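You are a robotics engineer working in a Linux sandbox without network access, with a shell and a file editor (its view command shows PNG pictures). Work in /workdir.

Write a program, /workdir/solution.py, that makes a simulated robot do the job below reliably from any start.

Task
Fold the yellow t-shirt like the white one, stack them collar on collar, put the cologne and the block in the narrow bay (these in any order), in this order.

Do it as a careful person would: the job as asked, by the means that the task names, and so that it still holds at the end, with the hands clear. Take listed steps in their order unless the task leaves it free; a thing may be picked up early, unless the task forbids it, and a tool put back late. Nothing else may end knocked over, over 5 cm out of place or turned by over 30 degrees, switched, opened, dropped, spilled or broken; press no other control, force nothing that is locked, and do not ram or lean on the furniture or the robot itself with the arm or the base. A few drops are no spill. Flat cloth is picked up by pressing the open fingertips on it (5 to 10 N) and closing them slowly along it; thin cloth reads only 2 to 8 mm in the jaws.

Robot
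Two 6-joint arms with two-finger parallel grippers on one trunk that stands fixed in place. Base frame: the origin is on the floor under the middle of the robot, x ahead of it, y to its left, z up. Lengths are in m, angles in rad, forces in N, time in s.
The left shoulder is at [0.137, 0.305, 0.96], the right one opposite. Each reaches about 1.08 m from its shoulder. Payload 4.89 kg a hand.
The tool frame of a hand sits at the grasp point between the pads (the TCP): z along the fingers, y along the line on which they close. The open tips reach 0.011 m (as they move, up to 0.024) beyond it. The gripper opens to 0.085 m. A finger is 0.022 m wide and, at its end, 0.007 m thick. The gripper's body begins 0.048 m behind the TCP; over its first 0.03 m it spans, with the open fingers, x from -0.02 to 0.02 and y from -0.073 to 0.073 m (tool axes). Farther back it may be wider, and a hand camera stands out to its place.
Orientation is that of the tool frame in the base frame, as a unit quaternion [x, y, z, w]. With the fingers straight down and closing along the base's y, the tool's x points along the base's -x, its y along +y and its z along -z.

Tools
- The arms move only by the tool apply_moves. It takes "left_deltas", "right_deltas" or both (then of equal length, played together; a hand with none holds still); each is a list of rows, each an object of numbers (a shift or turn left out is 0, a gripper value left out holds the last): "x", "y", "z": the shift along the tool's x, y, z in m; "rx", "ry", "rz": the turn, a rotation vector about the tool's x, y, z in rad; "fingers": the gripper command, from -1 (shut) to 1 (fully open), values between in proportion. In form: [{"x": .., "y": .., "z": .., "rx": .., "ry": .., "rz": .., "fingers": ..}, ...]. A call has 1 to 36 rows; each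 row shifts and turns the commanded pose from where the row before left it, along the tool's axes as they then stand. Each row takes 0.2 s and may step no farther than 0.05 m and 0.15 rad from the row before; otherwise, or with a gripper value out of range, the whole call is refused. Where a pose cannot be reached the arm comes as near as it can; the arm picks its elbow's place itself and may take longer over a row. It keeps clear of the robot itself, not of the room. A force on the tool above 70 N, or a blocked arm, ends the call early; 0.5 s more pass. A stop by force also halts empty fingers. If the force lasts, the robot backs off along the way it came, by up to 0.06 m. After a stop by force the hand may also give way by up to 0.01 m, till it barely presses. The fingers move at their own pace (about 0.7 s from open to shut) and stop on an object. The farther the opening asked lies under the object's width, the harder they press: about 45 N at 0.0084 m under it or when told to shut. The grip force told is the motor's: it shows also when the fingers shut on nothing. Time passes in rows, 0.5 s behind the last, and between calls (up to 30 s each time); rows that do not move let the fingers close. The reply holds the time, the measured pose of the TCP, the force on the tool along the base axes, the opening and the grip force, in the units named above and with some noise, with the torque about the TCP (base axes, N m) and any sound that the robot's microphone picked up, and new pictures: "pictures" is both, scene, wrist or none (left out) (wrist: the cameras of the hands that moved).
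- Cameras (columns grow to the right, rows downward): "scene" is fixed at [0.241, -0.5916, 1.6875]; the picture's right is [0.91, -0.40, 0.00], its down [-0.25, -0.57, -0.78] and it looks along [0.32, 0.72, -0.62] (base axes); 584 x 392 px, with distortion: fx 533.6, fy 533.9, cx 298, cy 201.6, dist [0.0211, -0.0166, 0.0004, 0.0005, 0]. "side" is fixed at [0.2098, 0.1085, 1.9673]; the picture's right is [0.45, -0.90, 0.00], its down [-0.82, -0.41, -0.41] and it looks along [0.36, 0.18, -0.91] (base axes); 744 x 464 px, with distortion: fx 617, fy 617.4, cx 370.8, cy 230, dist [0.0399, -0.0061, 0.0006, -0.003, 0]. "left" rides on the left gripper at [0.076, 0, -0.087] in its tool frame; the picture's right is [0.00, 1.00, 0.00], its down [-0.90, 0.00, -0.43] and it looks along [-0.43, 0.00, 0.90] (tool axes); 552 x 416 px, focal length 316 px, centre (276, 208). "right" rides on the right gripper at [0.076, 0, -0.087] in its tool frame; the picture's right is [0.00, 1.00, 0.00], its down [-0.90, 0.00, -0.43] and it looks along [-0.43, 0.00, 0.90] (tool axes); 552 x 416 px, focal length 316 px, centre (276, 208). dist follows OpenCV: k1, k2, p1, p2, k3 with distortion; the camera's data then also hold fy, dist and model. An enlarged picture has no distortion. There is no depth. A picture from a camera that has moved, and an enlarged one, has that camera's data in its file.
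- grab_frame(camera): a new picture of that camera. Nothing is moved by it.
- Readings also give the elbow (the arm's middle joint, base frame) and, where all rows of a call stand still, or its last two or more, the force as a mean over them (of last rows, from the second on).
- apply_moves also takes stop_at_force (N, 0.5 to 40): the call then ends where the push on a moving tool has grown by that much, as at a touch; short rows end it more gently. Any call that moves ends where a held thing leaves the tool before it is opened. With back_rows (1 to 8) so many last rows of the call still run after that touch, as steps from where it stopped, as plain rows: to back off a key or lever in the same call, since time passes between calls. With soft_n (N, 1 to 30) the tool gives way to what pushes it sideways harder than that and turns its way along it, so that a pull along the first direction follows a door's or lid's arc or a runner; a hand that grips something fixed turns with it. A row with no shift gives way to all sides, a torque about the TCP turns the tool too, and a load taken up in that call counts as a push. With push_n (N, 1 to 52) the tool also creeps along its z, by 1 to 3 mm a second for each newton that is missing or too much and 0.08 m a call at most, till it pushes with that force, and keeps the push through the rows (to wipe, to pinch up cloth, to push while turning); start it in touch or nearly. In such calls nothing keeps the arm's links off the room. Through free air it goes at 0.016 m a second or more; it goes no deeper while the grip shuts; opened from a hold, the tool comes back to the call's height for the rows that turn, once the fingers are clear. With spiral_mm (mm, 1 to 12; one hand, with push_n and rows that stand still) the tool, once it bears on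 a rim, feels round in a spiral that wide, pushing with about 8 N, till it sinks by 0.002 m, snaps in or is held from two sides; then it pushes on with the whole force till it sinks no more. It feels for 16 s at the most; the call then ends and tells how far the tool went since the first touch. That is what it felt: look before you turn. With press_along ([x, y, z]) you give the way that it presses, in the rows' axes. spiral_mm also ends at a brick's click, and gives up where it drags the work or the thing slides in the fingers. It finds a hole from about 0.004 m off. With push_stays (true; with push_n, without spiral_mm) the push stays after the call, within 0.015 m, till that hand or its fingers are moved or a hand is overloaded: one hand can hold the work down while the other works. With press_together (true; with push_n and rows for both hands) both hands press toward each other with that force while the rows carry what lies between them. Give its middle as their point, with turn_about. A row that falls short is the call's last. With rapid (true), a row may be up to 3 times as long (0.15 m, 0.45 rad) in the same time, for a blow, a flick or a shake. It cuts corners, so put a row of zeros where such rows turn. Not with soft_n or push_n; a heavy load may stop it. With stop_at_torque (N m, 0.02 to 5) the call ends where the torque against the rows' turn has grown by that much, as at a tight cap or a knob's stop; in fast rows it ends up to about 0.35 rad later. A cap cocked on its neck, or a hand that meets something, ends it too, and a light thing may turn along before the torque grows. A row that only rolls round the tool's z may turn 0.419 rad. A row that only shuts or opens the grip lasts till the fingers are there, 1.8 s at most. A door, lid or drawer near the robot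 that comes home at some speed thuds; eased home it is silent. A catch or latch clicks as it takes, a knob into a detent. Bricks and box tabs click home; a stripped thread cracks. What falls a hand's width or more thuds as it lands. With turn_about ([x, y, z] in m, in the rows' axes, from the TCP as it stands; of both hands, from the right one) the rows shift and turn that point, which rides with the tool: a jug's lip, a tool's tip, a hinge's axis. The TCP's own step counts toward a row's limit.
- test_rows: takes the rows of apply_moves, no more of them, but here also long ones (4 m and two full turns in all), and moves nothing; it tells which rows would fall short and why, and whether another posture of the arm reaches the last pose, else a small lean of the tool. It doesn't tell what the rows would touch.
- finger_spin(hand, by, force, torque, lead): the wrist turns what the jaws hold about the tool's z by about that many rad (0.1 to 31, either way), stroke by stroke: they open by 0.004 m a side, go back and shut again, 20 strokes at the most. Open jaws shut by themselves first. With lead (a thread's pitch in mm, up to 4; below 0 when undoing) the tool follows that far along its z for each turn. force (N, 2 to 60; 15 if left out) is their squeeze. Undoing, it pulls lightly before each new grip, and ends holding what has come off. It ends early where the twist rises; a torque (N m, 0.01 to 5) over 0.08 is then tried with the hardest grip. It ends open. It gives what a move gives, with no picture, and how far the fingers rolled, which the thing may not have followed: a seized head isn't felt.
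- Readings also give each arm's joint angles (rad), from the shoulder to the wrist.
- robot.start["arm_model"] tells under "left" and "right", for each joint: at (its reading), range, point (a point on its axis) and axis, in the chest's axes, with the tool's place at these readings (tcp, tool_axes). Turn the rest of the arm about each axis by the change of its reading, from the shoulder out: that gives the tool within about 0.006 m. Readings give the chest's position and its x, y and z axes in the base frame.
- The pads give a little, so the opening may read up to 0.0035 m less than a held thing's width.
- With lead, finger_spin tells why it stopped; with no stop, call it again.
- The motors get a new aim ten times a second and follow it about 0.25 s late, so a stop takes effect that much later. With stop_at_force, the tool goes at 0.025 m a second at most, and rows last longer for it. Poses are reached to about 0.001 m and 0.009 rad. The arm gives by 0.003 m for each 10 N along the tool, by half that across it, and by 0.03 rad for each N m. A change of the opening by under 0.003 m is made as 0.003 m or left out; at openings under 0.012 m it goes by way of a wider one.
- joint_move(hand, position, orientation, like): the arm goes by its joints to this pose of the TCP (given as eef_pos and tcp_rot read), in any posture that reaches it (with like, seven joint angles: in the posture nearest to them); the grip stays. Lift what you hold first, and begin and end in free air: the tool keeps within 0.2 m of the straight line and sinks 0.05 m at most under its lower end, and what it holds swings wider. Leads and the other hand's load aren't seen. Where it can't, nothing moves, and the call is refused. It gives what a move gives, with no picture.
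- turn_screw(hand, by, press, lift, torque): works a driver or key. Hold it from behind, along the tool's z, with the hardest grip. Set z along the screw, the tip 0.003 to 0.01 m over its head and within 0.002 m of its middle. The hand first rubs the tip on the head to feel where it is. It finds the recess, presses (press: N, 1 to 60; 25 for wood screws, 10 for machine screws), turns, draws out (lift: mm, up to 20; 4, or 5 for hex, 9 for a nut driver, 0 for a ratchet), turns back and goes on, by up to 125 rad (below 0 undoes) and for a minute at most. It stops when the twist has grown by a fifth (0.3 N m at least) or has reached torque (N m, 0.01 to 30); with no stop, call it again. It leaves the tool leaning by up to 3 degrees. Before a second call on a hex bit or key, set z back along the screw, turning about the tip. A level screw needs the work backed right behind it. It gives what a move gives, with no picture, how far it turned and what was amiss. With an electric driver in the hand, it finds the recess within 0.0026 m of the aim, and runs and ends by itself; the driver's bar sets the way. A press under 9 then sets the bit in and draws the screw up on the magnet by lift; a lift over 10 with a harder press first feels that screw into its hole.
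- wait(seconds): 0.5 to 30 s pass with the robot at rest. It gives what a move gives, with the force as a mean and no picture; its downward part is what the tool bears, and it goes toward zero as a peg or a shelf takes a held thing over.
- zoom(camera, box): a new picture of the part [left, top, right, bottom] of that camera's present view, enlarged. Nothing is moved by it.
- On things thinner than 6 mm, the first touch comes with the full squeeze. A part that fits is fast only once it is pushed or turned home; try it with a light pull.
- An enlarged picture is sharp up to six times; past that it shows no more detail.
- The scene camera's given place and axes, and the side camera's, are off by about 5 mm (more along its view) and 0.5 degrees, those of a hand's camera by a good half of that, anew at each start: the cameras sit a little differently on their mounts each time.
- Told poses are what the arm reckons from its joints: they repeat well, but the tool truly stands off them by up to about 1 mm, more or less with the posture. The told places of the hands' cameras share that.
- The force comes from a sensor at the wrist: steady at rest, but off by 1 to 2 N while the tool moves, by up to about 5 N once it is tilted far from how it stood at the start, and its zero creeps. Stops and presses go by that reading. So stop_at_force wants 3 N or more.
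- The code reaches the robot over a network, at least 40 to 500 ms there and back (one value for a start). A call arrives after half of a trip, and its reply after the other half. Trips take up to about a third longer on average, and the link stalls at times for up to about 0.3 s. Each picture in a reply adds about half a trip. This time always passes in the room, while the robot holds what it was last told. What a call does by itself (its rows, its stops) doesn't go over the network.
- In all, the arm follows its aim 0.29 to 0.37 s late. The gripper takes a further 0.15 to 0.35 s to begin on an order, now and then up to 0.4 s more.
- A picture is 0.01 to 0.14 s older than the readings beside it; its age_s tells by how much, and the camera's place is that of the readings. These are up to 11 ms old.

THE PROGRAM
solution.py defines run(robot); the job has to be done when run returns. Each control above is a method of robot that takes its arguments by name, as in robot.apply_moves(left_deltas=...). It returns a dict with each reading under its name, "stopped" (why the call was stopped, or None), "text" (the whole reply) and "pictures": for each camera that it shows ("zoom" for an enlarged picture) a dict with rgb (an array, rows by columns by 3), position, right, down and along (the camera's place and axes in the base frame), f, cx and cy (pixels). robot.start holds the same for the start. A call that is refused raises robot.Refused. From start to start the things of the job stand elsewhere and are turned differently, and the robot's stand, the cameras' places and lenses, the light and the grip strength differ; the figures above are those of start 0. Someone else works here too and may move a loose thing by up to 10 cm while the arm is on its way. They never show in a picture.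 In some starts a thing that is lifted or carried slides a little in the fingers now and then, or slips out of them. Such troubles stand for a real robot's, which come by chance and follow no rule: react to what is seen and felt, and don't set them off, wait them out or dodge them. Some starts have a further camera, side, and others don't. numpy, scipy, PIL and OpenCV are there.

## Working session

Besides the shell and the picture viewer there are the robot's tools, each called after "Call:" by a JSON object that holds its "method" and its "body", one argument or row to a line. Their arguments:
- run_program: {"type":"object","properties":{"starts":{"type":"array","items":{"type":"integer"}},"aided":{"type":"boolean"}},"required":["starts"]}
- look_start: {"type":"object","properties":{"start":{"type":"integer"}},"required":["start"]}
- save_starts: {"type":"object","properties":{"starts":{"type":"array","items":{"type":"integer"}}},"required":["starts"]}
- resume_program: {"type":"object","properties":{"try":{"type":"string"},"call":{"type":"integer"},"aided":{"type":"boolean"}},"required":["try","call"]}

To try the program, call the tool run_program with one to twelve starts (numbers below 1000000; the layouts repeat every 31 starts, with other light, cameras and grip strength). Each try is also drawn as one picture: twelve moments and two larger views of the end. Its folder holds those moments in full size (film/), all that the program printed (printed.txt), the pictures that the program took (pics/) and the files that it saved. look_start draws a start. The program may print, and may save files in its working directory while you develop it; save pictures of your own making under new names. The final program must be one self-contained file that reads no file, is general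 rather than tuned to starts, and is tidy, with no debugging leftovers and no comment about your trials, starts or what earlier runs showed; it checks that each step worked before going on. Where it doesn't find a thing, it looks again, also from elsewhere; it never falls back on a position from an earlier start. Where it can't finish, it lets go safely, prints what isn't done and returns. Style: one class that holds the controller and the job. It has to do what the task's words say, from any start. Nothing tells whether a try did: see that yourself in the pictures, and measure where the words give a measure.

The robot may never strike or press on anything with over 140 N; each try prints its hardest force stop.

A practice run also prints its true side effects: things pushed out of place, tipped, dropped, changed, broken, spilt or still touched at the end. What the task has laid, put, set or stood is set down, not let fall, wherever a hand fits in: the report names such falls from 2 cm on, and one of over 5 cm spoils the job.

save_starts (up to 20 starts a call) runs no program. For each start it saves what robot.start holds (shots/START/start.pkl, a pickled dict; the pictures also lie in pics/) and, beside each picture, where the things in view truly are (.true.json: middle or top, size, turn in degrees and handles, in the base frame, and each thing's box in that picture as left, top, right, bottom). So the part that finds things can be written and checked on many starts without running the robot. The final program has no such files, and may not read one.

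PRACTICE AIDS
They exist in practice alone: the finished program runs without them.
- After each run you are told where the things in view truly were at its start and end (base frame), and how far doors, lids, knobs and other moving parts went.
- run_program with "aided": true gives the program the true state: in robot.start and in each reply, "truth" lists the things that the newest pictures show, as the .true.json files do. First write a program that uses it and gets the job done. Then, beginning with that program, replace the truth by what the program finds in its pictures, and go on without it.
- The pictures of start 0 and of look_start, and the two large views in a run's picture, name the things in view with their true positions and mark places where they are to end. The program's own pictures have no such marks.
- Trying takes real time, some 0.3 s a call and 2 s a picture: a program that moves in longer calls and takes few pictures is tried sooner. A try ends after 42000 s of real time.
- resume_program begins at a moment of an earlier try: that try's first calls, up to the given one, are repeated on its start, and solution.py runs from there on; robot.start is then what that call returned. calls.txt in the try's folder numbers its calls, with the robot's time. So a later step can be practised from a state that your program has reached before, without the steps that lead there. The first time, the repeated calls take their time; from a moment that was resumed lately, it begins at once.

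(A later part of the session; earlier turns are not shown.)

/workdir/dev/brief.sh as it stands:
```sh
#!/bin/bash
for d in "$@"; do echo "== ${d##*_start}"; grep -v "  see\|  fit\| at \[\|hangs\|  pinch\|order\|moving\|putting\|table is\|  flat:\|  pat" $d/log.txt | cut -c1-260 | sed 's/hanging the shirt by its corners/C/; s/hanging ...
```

Call:
{"method": "run_program", "body": {
  "starts": [126,129,130,131,133,135,136,139,141,143,146,151],
  "aided": true
}}

```text
start 126: the program ran to its end; ended at 831 s after 285 calls; force stops 0; side effects: none; picture: runs/027_start126/film.png
truly, at the start (base frame, m): yellow t-shirt middle [0.8, -0.295, 0.766], its own corners (two of the hem, then the upper outer ends) [[0.815, -0.284, 0.741], [0.749, -0.28, 0.741], [0.707, -0.278, 0.745], [0.898, -0.281, 0.741]], the middle of its top edge [0.704, -0.231, 0.741], 24% lying open; cologne middle [0.902, -0.535, 0.785], turned -105.0 degrees; narrow bay top [0.58, -0.1, 0.744], turned 64.0 degrees; block middle [1.014, -0.369, 0.76], turned 32.0 degrees; folded white t-shirt middle [0.659, 0.06, 0.754], turned -26.0 degrees; teal gift tray middle [0.642, 0.026, 0.757], turned -26.0 degrees
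truly, at the end (base frame, m): yellow t-shirt middle [0.649, 0.06, 0.776], its own corners (two of the hem, then the upper outer ends) [[0.652, 0.128, 0.777], [0.726, 0.143, 0.766], [0.627, 0.111, 0.766], [0.683, 0.07, 0.776]], the middle of its top edge [0.69, 0.159, 0.771], 29% lying open; cologne middle [0.534, -0.069, 0.789], turned -24.0 degrees; narrow bay top [0.577, -0.097, 0.744], turned 63.0 degrees; block middle [0.621, -0.115, 0.764], turned 63.0 degrees

start 129: the program ran to its end; ended at 908 s after 377 calls; force stops 0; side effects: none; picture: runs/027_start129/film.png
truly, at the start (base frame, m): yellow t-shirt middle [0.716, 0.385, 0.766], its own corners (two of the hem, then the upper outer ends) [[0.735, 0.386, 0.741], [0.681, 0.426, 0.741], [0.647, 0.451, 0.745], [0.805, 0.343, 0.741]], the middle of its top edge [0.671, 0.491, 0.741], 24% lying open; cologne middle [0.727, 0.227, 0.785], turned 76.0 degrees; narrow bay top [0.447, 0.635, 0.744], turned 59.0 degrees; block middle [0.84, 0.237, 0.76], turned 114.0 degrees; toy car middle [0.615, -0.559, 0.831], turned -126.0 degrees; box lid middle [0.459, -0.714, 0.897], turned -135.0 degrees; gift box middle [0.459, -0.714, 0.848], turned -135.0 degrees; teal gift tray middle [0.518, 0.756, 0.757], turned -31.0 degrees; folded white t-shirt middle [0.537, 0.789, 0.754], turned -31.0 degrees; ball of jute twine middle [0.771, -0.403, 0.837], turned -117.0 degrees
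truly, at the end (base frame, m): yellow t-shirt middle [0.545, 0.772, 0.777], its own corners (two of the hem, then the upper outer ends) [[0.604, 0.835, 0.766], [0.601, 0.802, 0.776], [0.554, 0.787, 0.773], [0.596, 0.758, 0.766]], the middle of its top edge [0.608, 0.862, 0.776], 27% lying open; cologne middle [0.4, 0.662, 0.789], turned 137.0 degrees; narrow bay top [0.444, 0.637, 0.744], turned 59.0 degrees; block middle [0.486, 0.612, 0.764], turned 58.0 degrees; toy car middle [0.615, -0.559, 0.831], turned -126.0 degrees; box lid middle [0.459, -0.714, 0.897], turned -135.0 degrees; gift box middle [0.459, -0.714, 0.848], turned -135.0 degrees; ball of jute twine middle [0.771, -0.403, 0.837], turned -117.0 degrees

start 130: the program ran to its end; ended at 821 s after 305 calls; force stops 0; side effects: none; picture: runs/027_start130/film.png
truly, at the start (base frame, m): yellow t-shirt middle [0.803, -0.299, 0.766], its own corners (two of the hem, then the upper outer ends) [[0.818, -0.31, 0.741], [0.8, -0.246, 0.741], [0.788, -0.206, 0.745], [0.848, -0.387, 0.741]], the middle of its top edge [0.831, -0.188, 0.741], 24% lying open; cologne middle [0.855, -0.52, 0.785], turned -45.0 degrees; narrow bay top [0.653, 0.126, 0.744], turned -1.0 degrees; block middle [0.898, -0.608, 0.76], turned -113.0 degrees; teal gift tray middle [0.793, 0.124, 0.757], turned -91.0 degrees; folded white t-shirt middle [0.83, 0.124, 0.754], turned -91.0 degrees
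truly, at the end (base frame, m): yellow t-shirt middle [0.824, 0.122, 0.776], its own corners (two of the hem, then the upper outer ends) [[0.928, 0.148, 0.769], [0.882, 0.087, 0.771], [0.858, 0.155, 0.775], [0.843, 0.082, 0.766]], the middle of its top edge [0.938, 0.126, 0.776], 28% lying open; cologne middle [0.66, 0.177, 0.789], turned -27.0 degrees; narrow bay top [0.653, 0.126, 0.744], turned -1.0 degrees; block middle [0.658, 0.077, 0.764], turned -91.0 degrees

start 131: the program ran to its end; ended at 1455 s after 529 calls; force stops 0; side effects: none; picture: runs/027_start131/film.png
truly, at the start (base frame, m): yellow t-shirt middle [0.812, 0.408, 0.766], its own corners (two of the hem, then the upper outer ends) [[0.831, 0.409, 0.741], [0.777, 0.448, 0.741], [0.743, 0.473, 0.745], [0.902, 0.366, 0.741]], the middle of its top edge [0.767, 0.514, 0.741], 24% lying open; cologne middle [0.958, 0.132, 0.785], turned -160.0 degrees; narrow bay top [0.362, 0.603, 0.744], turned 43.0 degrees; block middle [0.849, 0.252, 0.76], turned 152.0 degrees; toy car middle [0.615, -0.559, 0.831], turned -126.0 degrees; box lid middle [0.459, -0.714, 0.897], turned -135.0 degrees; gift box middle [0.459, -0.714, 0.848], turned -135.0 degrees; folded white t-shirt middle [0.491, 0.725, 0.754], turned -47.0 degrees; teal gift tray middle [0.464, 0.699, 0.757], turned -47.0 degrees; ball of jute twine middle [0.771, -0.403, 0.837], turned -117.0 degrees
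truly, at the end (base frame, m): yellow t-shirt middle [0.875, 0.256, 0.749], its own corners (two of the hem, then the upper outer ends) [[0.941, 0.407, 0.742], [0.942, 0.123, 0.741], [0.883, 0.084, 0.741], [0.921, 0.416, 0.777]], the middle of its top edge [0.981, 0.263, 0.749], 47% lying open; cologne middle [0.811, 0.797, 0.785], turned -119.0 degrees; narrow bay top [0.367, 0.605, 0.744], turned 43.0 degrees; block middle [0.752, 0.896, 0.76], turned 133.0 degrees; toy car middle [0.615, -0.559, 0.831], turned -126.0 degrees; box lid middle [0.459, -0.714, 0.897], turned -135.0 degrees; gift box middle [0.459, -0.714, 0.848], turned -135.0 degrees; ball of jute twine middle [0.771, -0.403, 0.837], turned -117.0 degrees; teal gift tray middle [0.47, 0.7, 0.757], turned -47.0 degrees; folded white t-shirt middle [0.502, 0.71, 0.754], turned -51.0 degrees

start 133: the program ran to its end; ended at 818 s after 297 calls; force stops 0; side effects: none; picture: runs/027_start133/film.png
truly, at the start (base frame, m): yellow t-shirt middle [0.839, -0.382, 0.766], its own corners (two of the hem, then the upper outer ends) [[0.858, -0.378, 0.741], [0.798, -0.347, 0.741], [0.76, -0.329, 0.745], [0.934, -0.408, 0.741]], the middle of its top edge [0.777, -0.285, 0.741], 24% lying open; cologne middle [1.01, -0.535, 0.785], turned -94.0 degrees; narrow bay top [0.462, -0.187, 0.744], turned 52.0 degrees; block middle [0.901, -0.519, 0.76], turned -46.0 degrees; folded white t-shirt middle [0.57, -0.046, 0.754], turned -38.0 degrees; teal gift tray middle [0.547, -0.075, 0.757], turned -38.0 degrees
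truly, at the end (base frame, m): yellow t-shirt middle [0.573, -0.051, 0.777], its own corners (two of the hem, then the upper outer ends) [[0.6, -0.011, 0.777], [0.664, -0.007, 0.766], [0.559, -0.01, 0.766], [0.622, -0.057, 0.772]], the middle of its top edge [0.632, 0.044, 0.768], 28% lying open; cologne middle [0.426, -0.156, 0.789], turned -25.0 degrees; narrow bay top [0.462, -0.187, 0.744], turned 52.0 degrees; block middle [0.507, -0.216, 0.764], turned 53.0 degrees

start 135: the program ran to its end; ended at 991 s after 362 calls; force stops 1, the hardest at 108 N; side effects: none; picture: runs/027_start135/film.png
truly, at the start (base frame, m): yellow t-shirt middle [0.842, -0.241, 0.766], its own corners (two of the hem, then the upper outer ends) [[0.861, -0.239, 0.741], [0.806, -0.202, 0.741], [0.771, -0.178, 0.745], [0.933, -0.279, 0.741]], the middle of its top edge [0.793, -0.137, 0.741], 24% lying open; cologne middle [0.953, -0.435, 0.785], turned 93.0 degrees; narrow bay top [0.584, -0.085, 0.744], turned 55.0 degrees; block middle [1.069, -0.543, 0.76], turned -117.0 degrees; teal gift tray middle [0.664, 0.03, 0.757], turned -35.0 degrees; folded white t-shirt middle [0.685, 0.061, 0.754], turned -35.0 degrees
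truly, at the end (base frame, m): yellow t-shirt middle [0.672, 0.057, 0.777], its own corners (two of the hem, then the upper outer ends) [[0.721, 0.147, 0.766], [0.743, 0.097, 0.768], [0.64, 0.084, 0.766], [0.624, 0.107, 0.774]], the middle of its top edge [0.742, 0.129, 0.776], 28% lying open; cologne middle [0.539, -0.058, 0.789], turned 154.0 degrees; narrow bay top [0.582, -0.088, 0.744], turned 55.0 degrees; block middle [0.62, -0.115, 0.764], turned -125.0 degrees

start 136: the program ran to its end; ended at 623 s after 236 calls; force stops 0; side effects: none; picture: runs/027_start136/film.png
truly, at the start (base frame, m): yellow t-shirt middle [0.754, -0.282, 0.766], its own corners (two of the hem, then the upper outer ends) [[0.768, -0.269, 0.741], [0.701, -0.272, 0.741], [0.659, -0.275, 0.745], [0.849, -0.257, 0.741]], the middle of its top edge [0.652, -0.229, 0.741], 24% lying open; cologne middle [0.812, -0.451, 0.785], turned -12.0 degrees; narrow bay top [0.48, -0.101, 0.744], turned 60.0 degrees; block middle [1.016, -0.529, 0.76], turned 67.0 degrees; folded white t-shirt middle [0.568, 0.054, 0.754], turned -30.0 degrees; teal gift tray middle [0.549, 0.021, 0.757], turned -30.0 degrees
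truly, at the end (base frame, m): yellow t-shirt middle [0.563, 0.054, 0.777], its own corners (two of the hem, then the upper outer ends) [[0.57, 0.141, 0.766], [0.614, 0.115, 0.766], [0.536, 0.107, 0.766], [0.581, 0.061, 0.78]], the middle of its top edge [0.62, 0.147, 0.766], 28% lying open; cologne middle [0.438, -0.071, 0.789], turned 91.0 degrees; narrow bay top [0.483, -0.095, 0.744], turned 61.0 degrees; block middle [0.527, -0.12, 0.764], turned 151.0 degrees

start 139: the program ran to its end; ended at 1028 s after 383 calls; force stops 0; side effects: gift tray tipped; tray shirt tipped; gift tray on the floor; tray shirt on the floor; gift tray was pushed out of place; tray shirt was pushed out of place; picture: runs/027_start139/film.png
truly, at the start (base frame, m): yellow t-shirt middle [0.822, -0.236, 0.766], its own corners (two of the hem, then the upper outer ends) [[0.841, -0.24, 0.741], [0.8, -0.188, 0.741], [0.773, -0.155, 0.745], [0.897, -0.3, 0.741]], the middle of its top edge [0.807, -0.122, 0.741], 24% lying open; cologne middle [0.714, -0.401, 0.785], turned -139.0 degrees; narrow bay top [0.809, 0.116, 0.744], turned 6.0 degrees; block middle [0.95, -0.442, 0.76], turned -77.0 degrees
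truly, at the end (base frame, m): yellow t-shirt middle [0.854, -0.223, 0.75], its own corners (two of the hem, then the upper outer ends) [[0.782, -0.07, 0.746], [1.017, -0.214, 0.742], [1.036, -0.331, 0.742], [0.718, -0.095, 0.741]], the middle of its top edge [0.931, -0.144, 0.746], 48% lying open; cologne middle [0.733, -0.697, 0.785], turned -159.0 degrees; narrow bay top [0.298, 0.139, 0.078], turned 151.0 degrees; block middle [0.954, -0.698, 0.76], turned -113.0 degrees

start 141: the program ran to its end; ended at 737 s after 298 calls; force stops 0; side effects: none; picture: runs/027_start141/film.png
truly, at the start (base frame, m): yellow t-shirt middle [0.729, 0.511, 0.766], its own corners (two of the hem, then the upper outer ends) [[0.747, 0.519, 0.741], [0.682, 0.536, 0.741], [0.641, 0.545, 0.745], [0.828, 0.507, 0.741]], the middle of its top edge [0.647, 0.592, 0.741], 24% lying open; cologne middle [0.85, 0.201, 0.785], turned 54.0 degrees; narrow bay top [0.495, 0.654, 0.744], turned 59.0 degrees; block middle [0.883, 0.293, 0.76], turned 105.0 degrees
truly, at the end (base frame, m): yellow t-shirt middle [0.593, 0.798, 0.777], its own corners (two of the hem, then the upper outer ends) [[0.616, 0.917, 0.77], [0.66, 0.848, 0.766], [0.606, 0.828, 0.772], [0.589, 0.77, 0.773]], the middle of its top edge [0.599, 0.91, 0.779], 28% lying open; cologne middle [0.454, 0.677, 0.789], turned 105.0 degrees; narrow bay top [0.496, 0.655, 0.744], turned 59.0 degrees; block middle [0.539, 0.624, 0.764], turned 59.0 degrees; toy car middle [0.58, -0.523, 0.831], turned -126.0 degrees; box lid middle [0.424, -0.679, 0.897], turned -135.0 degrees; gift box middle [0.424, -0.679, 0.848], turned -135.0 degrees; ball of jute twine middle [0.735, -0.368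, 0.837], turned -117.0 degrees

start 143: the program ran to its end; ended at 1352 s after 498 calls; force stops 0; side effects: none; picture: runs/027_start143/film.png
truly, at the start (base frame, m): yellow t-shirt middle [0.865, -0.361, 0.766], its own corners (two of the hem, then the upper outer ends) [[0.88, -0.372, 0.741], [0.862, -0.308, 0.741], [0.85, -0.268, 0.745], [0.91, -0.449, 0.741]], the middle of its top edge [0.894, -0.25, 0.741], 24% lying open; cologne middle [0.962, -0.608, 0.785], turned 130.0 degrees; narrow bay top [0.783, 0.067, 0.744], turned -13.0 degrees; block middle [0.855, -0.606, 0.76], turned -168.0 degrees
truly, at the end (base frame, m): yellow t-shirt middle [0.945, 0.036, 0.777], its own corners (two of the hem, then the upper outer ends) [[1.04, 0.019, 0.767], [1.026, 0.003, 0.766], [0.965, 0.075, 0.766], [0.964, 0.03, 0.783]], the middle of its top edge [1.057, 0.012, 0.77], 28% lying open; cologne middle [0.79, 0.115, 0.789], turned 141.0 degrees; narrow bay top [0.785, 0.066, 0.744], turned -12.0 degrees; block middle [0.77, 0.017, 0.764], turned 168.0 degrees

start 146: the program ran to its end; ended at 967 s after 371 calls; force stops 0; side effects: none; picture: runs/027_start146/film.png
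truly, at the start (base frame, m): yellow t-shirt middle [0.678, 0.467, 0.766], its own corners (two of the hem, then the upper outer ends) [[0.697, 0.472, 0.741], [0.636, 0.5, 0.741], [0.598, 0.518, 0.745], [0.774, 0.444, 0.741]], the middle of its top edge [0.613, 0.562, 0.741], 24% lying open; cologne middle [0.978, 0.143, 0.785], turned 128.0 degrees; narrow bay top [0.419, 0.673, 0.744], turned 60.0 degrees; block middle [0.823, 0.127, 0.76], turned -32.0 degrees; teal gift tray middle [0.49, 0.794, 0.757], turned -30.0 degrees
truly, at the end (base frame, m): yellow t-shirt middle [0.504, 0.82, 0.778], its own corners (two of the hem, then the upper outer ends) [[0.499, 0.898, 0.768], [0.53, 0.895, 0.766], [0.473, 0.846, 0.766], [0.545, 0.844, 0.78]], the middle of its top edge [0.565, 0.911, 0.768], 27% lying open; cologne middle [0.377, 0.702, 0.789], turned -162.0 degrees; narrow bay top [0.418, 0.675, 0.744], turned 59.0 degrees; block middle [0.462, 0.65, 0.764], turned 59.0 degrees; toy car middle [0.58, -0.523, 0.831], turned -126.0 degrees; box lid middle [0.424, -0.679, 0.897], turned -135.0 degrees; gift box middle [0.424, -0.679, 0.848], turned -135.0 degrees; ball of jute twine middle [0.735, -0.368, 0.837], turned -117.0 degrees

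start 151: the program ran to its end; ended at 755 s after 300 calls; force stops 0; side effects: none; picture: runs/027_start151/film.png
truly, at the start (base frame, m): yellow t-shirt middle [0.755, 0.447, 0.766], its own corners (two of the hem, then the upper outer ends) [[0.77, 0.459, 0.741], [0.703, 0.459, 0.741], [0.661, 0.458, 0.745], [0.852, 0.467, 0.741]], the middle of its top edge [0.655, 0.504, 0.741], 24% lying open; cologne middle [0.758, 0.184, 0.785], turned 42.0 degrees; narrow bay top [0.434, 0.58, 0.744], turned 54.0 degrees; block middle [0.845, 0.177, 0.76], turned 1.0 degrees; teal gift tray middle [0.516, 0.693, 0.757], turned -36.0 degrees; folded white t-shirt middle [0.538, 0.723, 0.754], turned -36.0 degrees
truly, at the end (base frame, m): yellow t-shirt middle [0.532, 0.709, 0.778], its own corners (two of the hem, then the upper outer ends) [[0.583, 0.788, 0.766], [0.609, 0.751, 0.766], [0.517, 0.748, 0.766], [0.575, 0.716, 0.775]], the middle of its top edge [0.586, 0.803, 0.768], 26% lying open; cologne middle [0.396, 0.606, 0.789], turned 100.0 degrees; narrow bay top [0.435, 0.577, 0.744], turned 53.0 degrees; block middle [0.476, 0.545, 0.764], turned 143.0 degrees; toy car middle [0.615, -0.629, 0.831], turned -126.0 degrees; ball of jute twine middle [0.771, -0.474, 0.837], turned -117.0 degrees; teal gift tray middle [0.519, 0.69, 0.757], turned -37.0 degrees; gift box middle [0.459, -0.785, 0.848], turned -135.0 degrees; folded white t-shirt middle [0.541, 0.72, 0.754], turned -37.0 degrees
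```

```bash
cd /workdir && dev/brief.sh runs/027_*
```

```text
== 126
pull C C pull C DRAW C H S H S F 
   [5416]   halved: length 0.21 fold 0.09 top 0.34 chest 0.00
   W again 
   [6291]   folded: edges 0.70 size 0.55 jutting 0.38 middle 0.23 collar 0.38 chest 0.00
   [6373] the job is done
== 129
C pull S S H F 
   [2429]   halved: length 0.80 fold 0.20 top 0.36 chest 0.00
   tray 
   [2454]   halved: length 0.71 fold 0.18 top 0.37 chest 0.00
   W again 
   [3566]   folded: edges 0.31 size 0.61 jutting 0.24 middle 0.03 collar 0.26 chest 0.00
   [3566]   FORCED REDO
   DRAW tray pull C pull H S H F 
   [6294]   halved: length 0.53 fold 0.29 top 0.51 chest 0.00
   tray 
   [6320]   halved: length 0.53 fold 0.26 top 0.51 chest 0.00
   W 
   [7086]   folded: edges 0.48 size 0.46 jutting 0.16 middle 0.34 collar 0.09 chest 0.00
   tray 
   [7184] the job is done
== 130
C S C pull S F 
   [2603]   halved: length 0.09 fold 0.09 top 0.41 chest 0.00
   W again 
   [3614]   folded: edges 0.47 size 0.45 jutting 0.22 middle 0.30 collar 0.49 chest 0.00
   [3614]   FORCED REDO
   DRAW C C S F 
   [5805]   halved: length 0.17 fold 0.23 top 0.19 chest 0.00
   W 
   [6646]   folded: edges 0.50 size 0.50 jutting 0.30 middle 0.10 collar 0.04 chest 0.21
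   [6742] the job is done
== 131
C S F 
   [1742]   halved: length 0.08 fold 0.17 top -0.24 chest 0.01
   tray 
   [1781]   halved: length 0.16 fold 0.15 top -0.24 chest 0.01
   W again 
   [2888]   FORCED REDO
   DRAW tray C C C DRAW C H S H F 
   [7018]   halved: length 0.55 fold 0.31 top 0.51 chest 0.18
   tray 
   [7048]   halved: length 0.59 fold 0.37 top 0.50 chest 0.19
   W 
   [7611]   folded: edges 1.12 size 1.51 jutting 0.50 middle 0.90 collar 0.52 chest 0.61
   DRAW tray pull C C C DRAW C H S S  C  H  F 
   [1106]  not done: fold the yellow t-shirt neatly and stack it on the white one; put the cologne into the bay; put the block into the bay
== 133
pull C C S F 
   [2549]   halved: length 0.07 fold 0.09 top 0.17 chest 0.00
   W again 
   [3664]   folded: edges 0.62 size 0.93 jutting 0.42 middle 0.52 collar 0.06 chest 0.28
   [3664]   FORCED REDO
   DRAW C pull C S F 
   [6335]   halved: length 0.01 fold 0.13 top 0.33 chest 0.00
   W 
   [7134]   folded: edges 0.52 size 0.38 jutting 0.34 middle 0.41 collar 0.24 chest 0.00
   [7214] the job is done
== 135
tray C S C 
   [1421] STOP stopped in row 15 (left hand): the force on the tool passed its limit at 108 N (the readings are from after the stop); the command w 39 36
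   LOST 
   [1825]   widths 34.0 6.0 z 0.01 0.00
   C pull S F 
   [3548]   halved: length 0.37 fold 0.12 top 0.31 chest 0.00
   W again 
   [4804]   folded: edges 0.16 size 0.32 jutting 0.22 middle 0.23 collar 0.39 chest 0.00
   [4804]   FORCED REDO
   DRAW C LOST 
   [5599]   widths 4.5 0.0 z 0.01 0.01
   C C DRAW C S F 
   [7680]   halved: length 0.07 fold 0.08 top -0.11 chest 0.00
   W 
   [8180]   folded: edges 0.81 size 0.89 jutting 0.38 middle 0.51 collar 0.10 chest 0.00
   tray 
   [8296] the job is done
== 136
C S LOST 
   [1231]   widths 0.0 3.9 z 0.00 0.00
   S LOST 
   [1502]   widths 0.0 3.9 z 0.43 0.42
   C C pull S F 
   [3660]   halved: length 0.08 fold 0.21 top 0.41 chest 0.00
   W again 
   [4905]   folded: edges 0.25 size 0.30 jutting 0.15 middle 0.16 collar 0.11 chest 0.00
   [4905]   FORCED REDO
   DRAW 
   [5159]   folded: edges 0.27 size 0.30 jutting 0.28 middle 0.22 collar 0.15 chest 0.01
   [5238] the job is done
== 139
C S F 
   [1834]   halved: length 0.29 fold 0.21 top 0.22 chest 1.29
   C S S C H S F 
   [5006]   halved: length 0.36 fold 0.27 top 0.23 chest 0.54
   tray 
   [5035]   halved: length 0.36 fold 0.31 top 0.22 chest 0.72
   W again 
   [5965]   folded: edges 0.96 size 0.97 jutting 0.84 middle 0.51 collar 0.15 chest 5.56
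   DRAW C C H S S H F 
   [8762]   halved: length 0.50 fold 0.23 top 0.66 chest 0.10
   [8779] giving up: the tray with the white t-shirt was not found
   [8779]   widths 85.3 85.3 z 0.32 0.30
   [8790] giving up: the tray with the white t-shirt was not found
   [8790]   widths 85.3 85.3 z 0.32 0.30
   [8793] not done: fold the yellow t-shirt neatly and stack it on the white one; put the tray back in its place; put the cologne into the bay; put the block into the bay
== 141
pull C S H S LOST 
   [1882]   widths 1.7 0.0 z 0.41 0.41
   C C H S H F 
   [4517]   halved: length 0.24 fold 0.21 top 0.34 chest 0.14
   tray 
   [4544]   halved: length 0.20 fold 0.22 top 0.33 chest 0.12
   W again 
   [5625]   folded: edges 0.61 size 0.72 jutting 0.38 middle 0.20 collar 0.20 chest 0.00
   tray 
   [5760] the job is done
== 143
C pull S H S F 
   [2516]   halved: length 0.29 fold 0.08 top 0.22 chest 0.00
   tray 
   [2546]   halved: length 0.29 fold 0.09 top 0.22 chest 0.00
   W again 
   [3853]   folded: edges 0.79 size 1.16 jutting 0.28 middle 0.63 collar 0.13 chest 0.00
   [3853]   FORCED REDO
   DRAW tray pull C C S S C H F 
   [7054]   halved: length 0.35 fold 0.07 top 0.17 chest 0.19
   W 
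   [7721]   folded: edges 0.98 size 1.02 jutting 0.07 middle 0.09 collar 0.01 chest 0.00
   DRAW pull C H F 
   [9072]   halved: length 0.08 fold 0.09 top 0.24 chest 0.00
   W 
   [9693]   folded: edges 0.41 size 0.30 jutting 0.46 middle 0.26 collar 0.42 chest 0.00
   tray 
   [9800] the job is done
== 146
C S H F 
   [1875]   halved: length 0.97 fold 0.11 top 0.53 chest 0.47
   tray 
   [1909]   halved: length 0.97 fold 0.14 top 0.51 chest 0.43
   W again 
   [3045]   folded: edges 0.56 size 0.70 jutting 0.58 middle 0.02 collar 0.37 chest 2.12
   [3045]   FORCED REDO
   DRAW tray C C pull C S H S F 
   [6907]   halved: length 0.30 fold 0.12 top 0.50 chest 0.00
   tray 
   [6937]   halved: length 0.34 fold 0.08 top 0.49 chest 0.00
   W 
   [7531]   folded: edges 0.07 size 0.08 jutting 0.18 middle 0.21 collar 0.04 chest 0.00
   tray 
   [7637] the job is done
== 151
C S H F 
   [2273]   halved: length 1.11 fold 0.20 top 0.87 chest 0.12
   C C H S H F 
   [4668]   halved: length 0.75 fold 0.16 top 0.50 chest 0.09
   tray 
   [4697]   halved: length 0.75 fold 0.15 top 0.50 chest 0.02
   W again 
   [5750]   folded: edges 0.13 size 0.14 jutting 0.20 middle 0.46 collar 0.33 chest 0.35
   tray 
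   [5846] FELL SHORT right now [0.567 0.464 0.803 0.842 0.398 0.443 0.028] want [0.493 0.532 0.773 0.929 0.359 0.481 0.028] | [ 0.419  0.42   1.041 -0.002 -0.002 -0.002  0.085] [0.567 0.464 0.803 0.842 0.398 0.443 0.028]
   [5851] FELL SHORT right now [0.567 0.464 0.808 0.84  0.4   0.443 0.052] want [0.567 0.464 0.891 0.841 0.399 0.446 0.052] | [ 0.419  0.42   1.041 -0.002 -0.002 -0.002  0.085] [0.567 0.464 0.808 0.84  0.4   0.443 0.052]
   [5852] FELL SHORT right now [0.567 0.464 0.808 0.84  0.4   0.443 0.052] want [ 0.42  -0.42   1.041 -0.     0.     0.     0.085] | [ 0.419  0.42   1.041 -0.002 -0.002 -0.002  0.085] [0.567 0.464 0.808 0.84  0.4   0.443 0.052]
   [5881] the job is done
```

View /workdir/runs/027_start139/film.png

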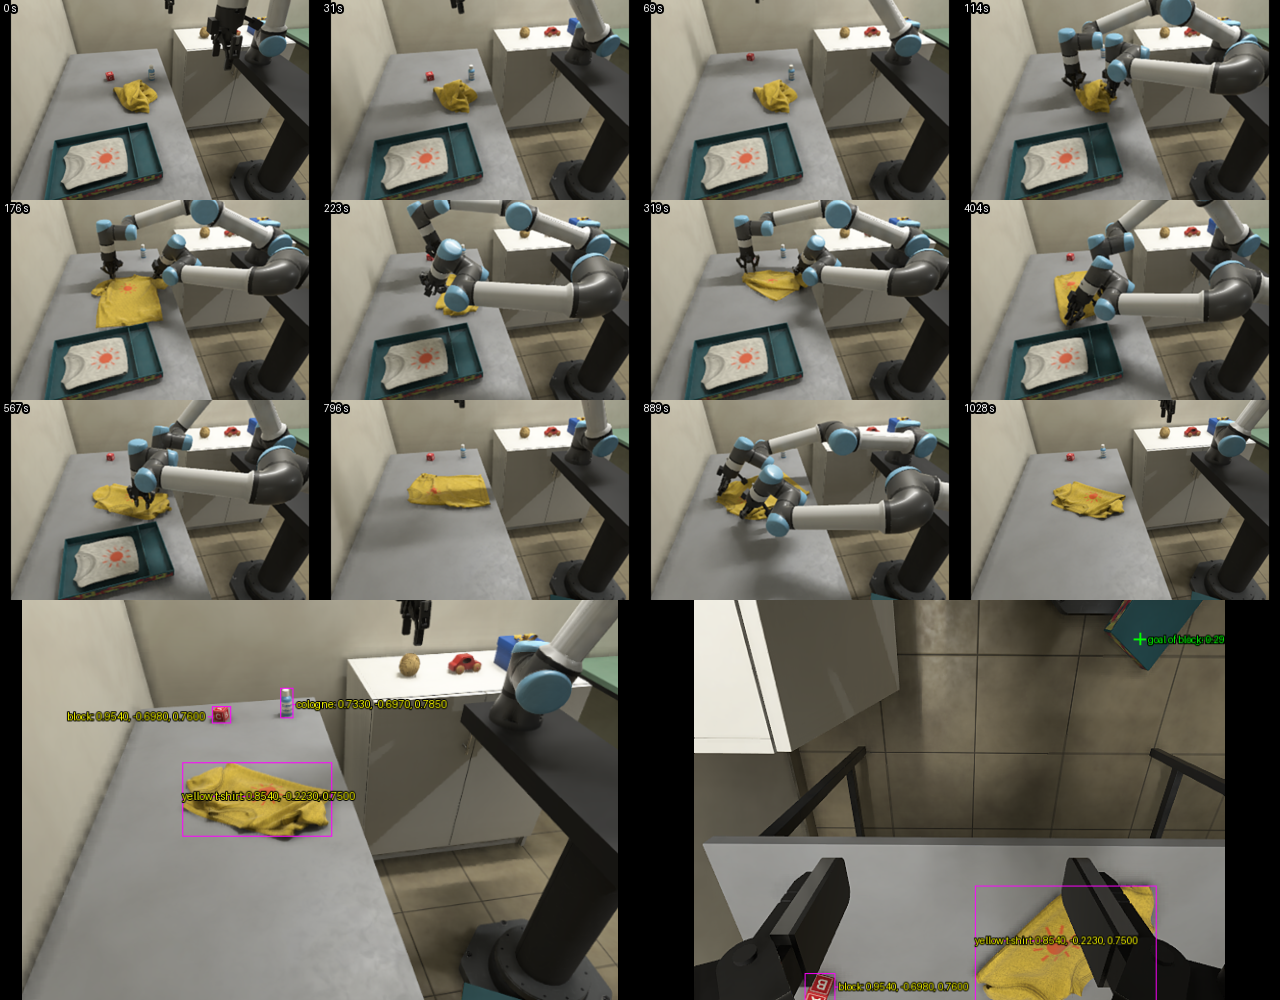

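```bash
cd /workdir && sed -n '/folding the sides/,$p' runs/027_start139/log.txt | cut -c1-200 | head -30; ls runs/027_start139/ runs/027_start139/film; ls runs/027_start139/pics | tail -60 | tr '\n' ' '; echo; grep -n "" runs/027_start139/calls.txt | sed -n '235,275p' | cut -c1-220
```

```text
  561|5044 folding the sides under and laying the shirt on the white one
  577|5251   pinch l z5 t0.0 w6 F4 r z7 t0.4 w6 F6
  577|5251 pinching again, since the lower half seems to have been missed
  586|5424   pinch l z4 t0.0 w6 F7
  650|5963   see14 area 0.0381 (0.26, 0.806) call 239
  652|5965   folded: edges 0.96 size 0.97 jutting 0.84 middle 0.51 collar 0.15 chest 5.56
  652|5965 drawing the shirt out by one corner
  662|6057   pinch l z35 t0.3 w3 F4
  680|6237   see15 area 0.0267 (0.18, 0.835) call 250
  697|6249   see16 area 0.0266 (0.18, 0.835) call 259
  697|6249   fit flat 0.11 P
  697|6249 hanging the shirt by its corners
  718|6512   pinch l z14 t0.0 w5 F-0 r z11 t0.2 w2 F1
  729|6718 the shirt hangs 0.45 m wide
  735|6804   off by 0.012 left at [ 0.612 -0.115  0.743 -0.01   0.002 -0.002  0.   ]
  748|6874   see17 area 0.0769 (0.55, 0.772) call 274
  748|6874   fit flat 0.28 -
  748|6874 hanging the shirt by its corners
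  774|7171   pinch l z5 t0.3 w4 F0 r z3 t0.0 w4 F3
  780|7243 the shirt hangs 0.34 m wide
  798|7336   see18 area 0.1164 (0.77, 0.768) call 289
  798|7336   fit flat 0.37 u
  798|7337 hanging the shirt by its hem
  817|7490   pinch l z2 t0.0 w4 F3 r z3 t0.0 w4 F2
  822|7562 the shirt hangs 0.26 m wide
  842|7665   see19 area 0.1275 (0.85, 0.77) call 304
  842|7665   fit flat 0.55 P
  842|7665   flat: top 1.27 sides 0.46 hem 0.19 chest 0.00 waist 0.00
  842|7666 hanging the shirt by its shoulders
  860|7795   pinch l z5 t0.0 w3 F2 r z4 t0.2 w4 F3
runs/027_start139/:
calls.txt
film
film.png
log.txt
pics
printed.txt
see01.pkl
see02.pkl
see03.pkl
see04.pkl
see05.pkl
see06.pkl
see07.pkl
see08.pkl
see09.pkl
see10.pkl
see11.pkl
see12.pkl
see13.pkl
see14.pkl
see15.pkl
see16.pkl
see17.pkl
see18.pkl
see19.pkl
see20.pkl
see21.pkl
see22.pkl
see23.pkl
solution.py

runs/027_start139/film:
00_0s.png
01_31s.png
02_69s.png
03_114s.png
04_176s.png
05_223s.png
06_319s.png
07_404s.png
08_567s.png
09_796s.png
10_889s.png
11_1028s.png
335_right.json 335_right.png 336_zoom.json 336_zoom.png 348_right.json 348_right.png 349_zoom.json 349_zoom.png 351_right.json 351_right.png 352_zoom.json 352_zoom.png 363_right.json 363_right.png 364_zoom.json 364_zoom.png 366_right.json 366_right.png 367_zoom.json 367_zoom.png 379_right.json 379_right.png 380_zoom.json 380_zoom.png 382_right.json 382_right.png 383_zoom.json 383_zoom.png 395_right.json 395_right.png 396_zoom.json 396_zoom.png 398_right.json 398_right.png 399_zoom.json 399_zoom.png 411_right.json 411_right.png 412_zoom.json 412_zoom.png 415_left.json 415_left.png 417_left.json 417_left.png 419_left.json 419_left.png 421_left.json 421_left.png 423_left.json 423_left.png 425_left.json 425_left.png 427_left.json 427_left.png 429_left.json 429_left.png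 431_left.json 431_left.png 433_left.json 433_left.png 
235:235 645.8 s apply_moves
236:236 646.9 s apply_moves
237:237 649.6 s apply_moves
238:238 649.7 s grab_frame
239:239 650.0 s zoom
240:240 652.1 s apply_moves
241:241 652.2 s grab_frame
242:242 654.7 s apply_moves
243:243 658.0 s apply_moves
244:244 661.6 s apply_moves
245:245 670.5 s apply_moves
246:246 672.8 s apply_moves
247:247 677.1 s apply_moves
248:248 680.4 s apply_moves
249:249 680.5 s grab_frame
250:250 680.8 s zoom
251:251 684.4 s apply_moves
252:252 687.7 s apply_moves
253:253 687.8 s grab_frame
254:254 689.4 s apply_moves
255:255 689.5 s grab_frame
256:256 694.0 s apply_moves
257:257 697.1 s apply_moves
258:258 697.2 s grab_frame
259:259 697.5 s zoom
260:260 702.9 s apply_moves
261:261 704.3 s apply_moves
262:262 705.7 s apply_moves
263:263 717.8 s apply_moves
264:264 721.2 s apply_moves
265:265 729.3 s apply_moves
266:266 735.3 s apply_moves
267:267 738.7 s apply_moves
268:268 742.7 s apply_moves
269:269 745.8 s apply_moves
270:270 745.8 s grab_frame
271:271 746.1 s zoom
272:272 748.0 s apply_moves
273:273 748.1 s grab_frame
274:274 748.4 s zoom
275:275 754.0 s apply_moves
```

```bash
cd /workdir && sed -n '1,/LOST\|was lost/p' runs/027_start135/log.txt | cut -c1-250 | tail -22; cat dev/t_end.py dev/t_tab.py
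```

```text
   76| 137 moving the block aside
  111| 168   block at [ 1.009 -0.565]  q0.85 err [-0.003  0.003] tilt 0
  111| 168 moving the cologne aside
  132| 190   cologne at [ 1.013 -0.449]  q0.90 err [-0.003  0.001] tilt 0
  134| 193   see02 area 0.0355 (0.24, 0.813) call 54
  134| 193   fit flat 0.14 -
  134| 193 hanging the shirt by its corners
  149| 440   pinch l z3 t0.2 w4 F4 r z5 t0.0 w4 F2
  158| 687 the shirt hangs 0.38 m wide
  175| 866   see03 area 0.0920 (0.61, 0.773) call 66
  175| 866   fit flat 0.34 P
  175| 866   flat: top 1.00 sides 13.58 hem 7.08 chest 4.07 waist 1.29
  175| 866 hanging the shirt by its shoulders
  191|1102   pinch l z2 t0.0 w4 F4 r z5 t0.0 w5 F2
  197|1231 the shirt hangs 0.36 m wide
  218|1411   see04 area 0.1022 (0.68, 0.779) call 82
  218|1411   fit flat 0.27 u
  218|1411 hanging the shirt by its corners
  218|1421 STOP stopped in row 15 (left hand): the force on the tool passed its limit at 108 N (the readings are from after the stop); the command w 39 36
  232|1439   off by 0.013 left at [ 0.532 -0.066  0.756 -1.557  0.    -0.     0.036]
  251|1825   pinch l z5 t0.0 w34 F4 r z4 t0.0 w6 F3
  251|1825 the hold on the shirt was lost
from lib import *
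import os
# usage: t_end.py px cols run/seeNN ... : rectifies the last hand picture before that call into the pile's frame
def pile_map(j,p,h,size=0.32):
    t=(np.arange(int(size*1000))+.5)*.001-size/2; U,V=np.meshgrid(t,-t); g=j.pile['centre']+U[...,None]*j.pile['along']+V[...,None]*left_of(j.pile['along'])
    return j.rectify(p,g,j.z+h),U,V
if __name__=='__main__':
  ims=[];labs=[]
  for a in sys.argv[3:]:
    f='/workdir/runs/'+a+'.pkl'; j,v,d=loadsee(f); R=os.path.dirname(f)
    calls=[l.split() for l in open(R+'/calls.txt')]; n=sum(c[-1] in('grab_frame','zoom') for c in calls[:d['call']])
    fs=[x for x in sorted(glob.glob(R+'/pics/*.png')) if '/000_' not in x][:n]; p=loadpic([x for x in fs if x.endswith(('left.png','right.png'))][-1])
    (rgb,ok),U,V=pile_map(j,p,0.04); m=largest(j.coloured(rgb,'yellow')); L,W=j.pile['size']/2
    print(a,'eye',j.within(j.pile,p['position'][:2]),'u',np.array([U[m].min()+L,U[m].max()-L]),'v',np.array([V[m].min()+W,V[m].max()-W]),j.pile['size'],'top',d['truth']['top_z'] if d['truth'] else '')
    im=cv2.resize(bgr(rgb*190/np.median(rgb[m][:,0])),(int(sys.argv[1]),)*2); k=int(sys.argv[1])/0.32
    cv2.rectangle(im,(int((.16-L)*k),int((.16-W)*k)),(int((.16+L)*k),int((.16+W)*k)),(255,0,0),1); ims.append(im); labs.append(a)
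  sheet(ims,'/workdir/view/a.png',int(sys.argv[2]),labels=labs)
from lib import *
ims=[];labs=[]
for a in sys.argv[3:]:
    j,v,d=loadsee('/workdir/runs/'+a+'.pkl'); im=bgr(v['rgb']); g=v['grid']
    poly(j,im,g,tablepts(j.table),(0,0,255),t=2); poly(j,im,g,boxpts(j.tray),(255,0,0),t=2); poly(j,im,g,v['outline'],(0,255,0))
    for h in HANDS: cv2.circle(im,tuple(int(x) for x in j.cell_of(g,j.arms[h]['base'][:2])),990,(255,255,255),1)
    ims.append(cv2.resize(im,(int(sys.argv[1]),)*2)); labs.append(a)
sheet(ims,'/workdir/view/a.png',int(sys.argv[2]),labels=labs)
```

```bash
cd /workdir/dev && python3 t_tab.py 430 3 027_start139/see13 027_start139/see14 027_start139/see15 027_start139/see16 027_start139/see17 027_start135/see04 && cp ../view/a.png ../view/b.png && python3 t_end.py 320 4 027_start139/see14 027_start146/$(grep -B1 "folded:" ../runs/027_start146/log.txt | grep -o "see[0-9]*" | head -1) 027_start131/$(grep -B1 "FORCED" ../runs/027_start131/log.txt | grep -o "see[0-9]*" | head -1) 027_start131/$(grep -B1 "folded:" ../runs/027_start131/log.txt | grep -o "see[0-9]*" | head -1) 027_start143/$(grep -B1 "folded:" ../runs/027_start143/log.txt | grep -o "see[0-9]*" | head -1) 027_start143/$(grep -B1 "folded:" ../runs/027_start143/log.txt | grep -o "see[0-9]*" | sed -n 2p) 027_start133/$(grep -B1 "folded:" ../runs/027_start133/log.txt | grep -o "see[0-9]*" | head -1) 027_start135/$(grep -B1 "folded:" ../runs/027_start135/log.txt | grep -o "see[0-9]*" | sed -n 2p); cd ..; grep -A4 "folding the sides" runs/027_*/log.txt | grep "  pinch\|folded" | cut -c1-120
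```

```text
027_start139/see14 eye [-0.214  0.106] u [0.017 0.011] v [-0.024  0.001] [0.227 0.188] top 0.806
027_start146/see08 eye [-0.012  0.016] u [ 0.001 -0.012] v [-0.003  0.001] [0.226 0.187] top 0.813
027_start131/see07 eye [ 0.013 -0.019] u [0.006 0.014] v [-0.002  0.01 ] [0.227 0.189] top 0.823
027_start131/see20 eye [-0.016  0.013] u [-0.012  0.003] v [-0.009  0.026] [0.229 0.188] top 0.807
027_start143/see10 eye [-0.235  0.048] u [0.016 0.016] v [-0.013  0.016] [0.225 0.186] top 0.801
027_start143/see21 eye [-0.274  0.059] u [0.011 0.01 ] v [-0.003  0.023] [0.226 0.187] top 0.796
027_start133/see08 eye [-0.018  0.008] u [0.009 0.013] v [-0.013  0.01 ] [0.224 0.187] top 0.803
027_start135/see19 eye [-0.007  0.019] u [-0.002  0.001] v [-0.002  0.02 ] [0.224 0.186] top 0.8
runs/027_start126/log.txt-  654|5599   pinch l z10 t0.3 w6 F2 r z5 t0.1 w6 F6
runs/027_start126/log.txt-  662|5750   pinch l z9 t0.4 w6 F6
runs/027_start129/log.txt-  350|2581   pinch l z7 t0.0 w7 F4 r z6 t0.4 w4 F4
runs/027_start129/log.txt-  362|2878   pinch l z6 t0.0 w8 F6
runs/027_start129/log.txt-  761|6502   pinch l z8 t0.0 w6 F4 r z5 t0.4 w4 F4
runs/027_start129/log.txt-  822|7086   folded: edges 0.48 size 0.46 jutting 0.16 middle 0.34 collar 0.09 chest 0.00
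runs/027_start130/log.txt-  343|2790   pinch l z4 t0.0 w7 F3 r z7 t0.4 w4 F5
runs/027_start130/log.txt-  352|2950   pinch l z4 t0.0 w7 F7
runs/027_start130/log.txt-  638|6017   pinch l z5 t0.0 w6 F3 r z6 t0.0 w8 F6
runs/027_start130/log.txt-  704|6646   folded: edges 0.50 size 0.50 jutting 0.30 middle 0.10 collar 0.04 chest 0.21
runs/027_start131/log.txt-  286|1983   pinch l z4 t0.0 w6 F5 r z6 t0.1 w7 F4
runs/027_start131/log.txt-  297|2285   pinch r z5 t0.1 w6 F6
runs/027_start131/log.txt-  854|7163   pinch l z5 t0.1 w7 F4 r z7 t0.5 w2 F4
runs/027_start131/log.txt-  914|7611   folded: edges 1.12 size 1.51 jutting 0.50 middle 0.90 collar 0.52 chest 0.61
runs/027_start133/log.txt-  319|2738   pinch l z6 t0.3 w7 F2 r z6 t0.1 w9 F6
runs/027_start133/log.txt-  327|2921   pinch l z6 t0.3 w6 F4
runs/027_start133/log.txt-  660|6540   pinch l z6 t0.3 w7 F3 r z5 t0.1 w4 F4
runs/027_start133/log.txt-  729|7134   folded: edges 0.52 size 0.38 jutting 0.34 middle 0.41 collar 0.24 chest 0.00
runs/027_start135/log.txt-  438|3719   pinch l z4 t0.0 w6 F4 r z7 t0.4 w3 F2
runs/027_start135/log.txt-  450|4089   pinch l z3 t0.0 w6 F7
runs/027_start135/log.txt-  804|7763   pinch l z5 t0.0 w6 F4 r z6 t0.4 w5 F3
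runs/027_start135/log.txt-  865|8180   folded: edges 0.81 size 0.89 jutting 0.38 middle 0.51 collar 0.10 chest 0.00
runs/027_start136/log.txt-  442|3953   pinch l z6 t0.2 w7 F5 r z9 t0.7 w5 F5
runs/027_start136/log.txt-  451|4179   pinch l z5 t0.1 w8 F7
runs/027_start139/log.txt-  577|5251   pinch l z5 t0.0 w6 F4 r z7 t0.4 w6 F6
runs/027_start139/log.txt-  586|5424   pinch l z4 t0.0 w6 F7
runs/027_start141/log.txt-  570|4775   pinch l z5 t0.0 w6 F5 r z7 t0.5 w3 F4
runs/027_start141/log.txt-  582|5097   pinch l z5 t0.0 w7 F8
runs/027_start143/log.txt-  377|2736   pinch l z7 t0.2 w5 F3 r z4 t0.1 w7 F5
runs/027_start143/log.txt-  389|2950   pinch l z6 t0.2 w6 F5
runs/027_start143/log.txt-  854|7209   pinch l z8 t0.3 w6 F4 r z4 t0.1 w8 F6
runs/027_start143/log.txt-  937|7721   folded: edges 0.98 size 1.02 jutting 0.07 middle 0.09 collar 0.01 chest 0.00
runs/027_start143/log.txt- 1135|9230   pinch l z5 t0.1 w8 F3 r z7 t0.3 w4 F6
runs/027_start143/log.txt- 1222|9693   folded: edges 0.41 size 0.30 jutting 0.46 middle 0.26 collar 0.42 chest 0.00
runs/027_start146/log.txt-  301|2179   pinch l z5 t0.0 w7 F3 r z6 t0.4 w4 F2
runs/027_start146/log.txt-  313|2434   pinch l z4 t0.0 w7 F6
runs/027_start146/log.txt-  803|7071   pinch l z6 t0.0 w6 F4 r z5 t0.2 w2 F4
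runs/027_start146/log.txt-  864|7531   folded: edges 0.07 size 0.08 jutting 0.18 middle 0.21 collar 0.04 chest 0.00
runs/027_start151/log.txt-  553|4985   pinch l z5 t0.0 w7 F4 r z6 t0.4 w4 F3
runs/027_start151/log.txt-  562|5203   pinch l z4 t0.0 w6 F7
```

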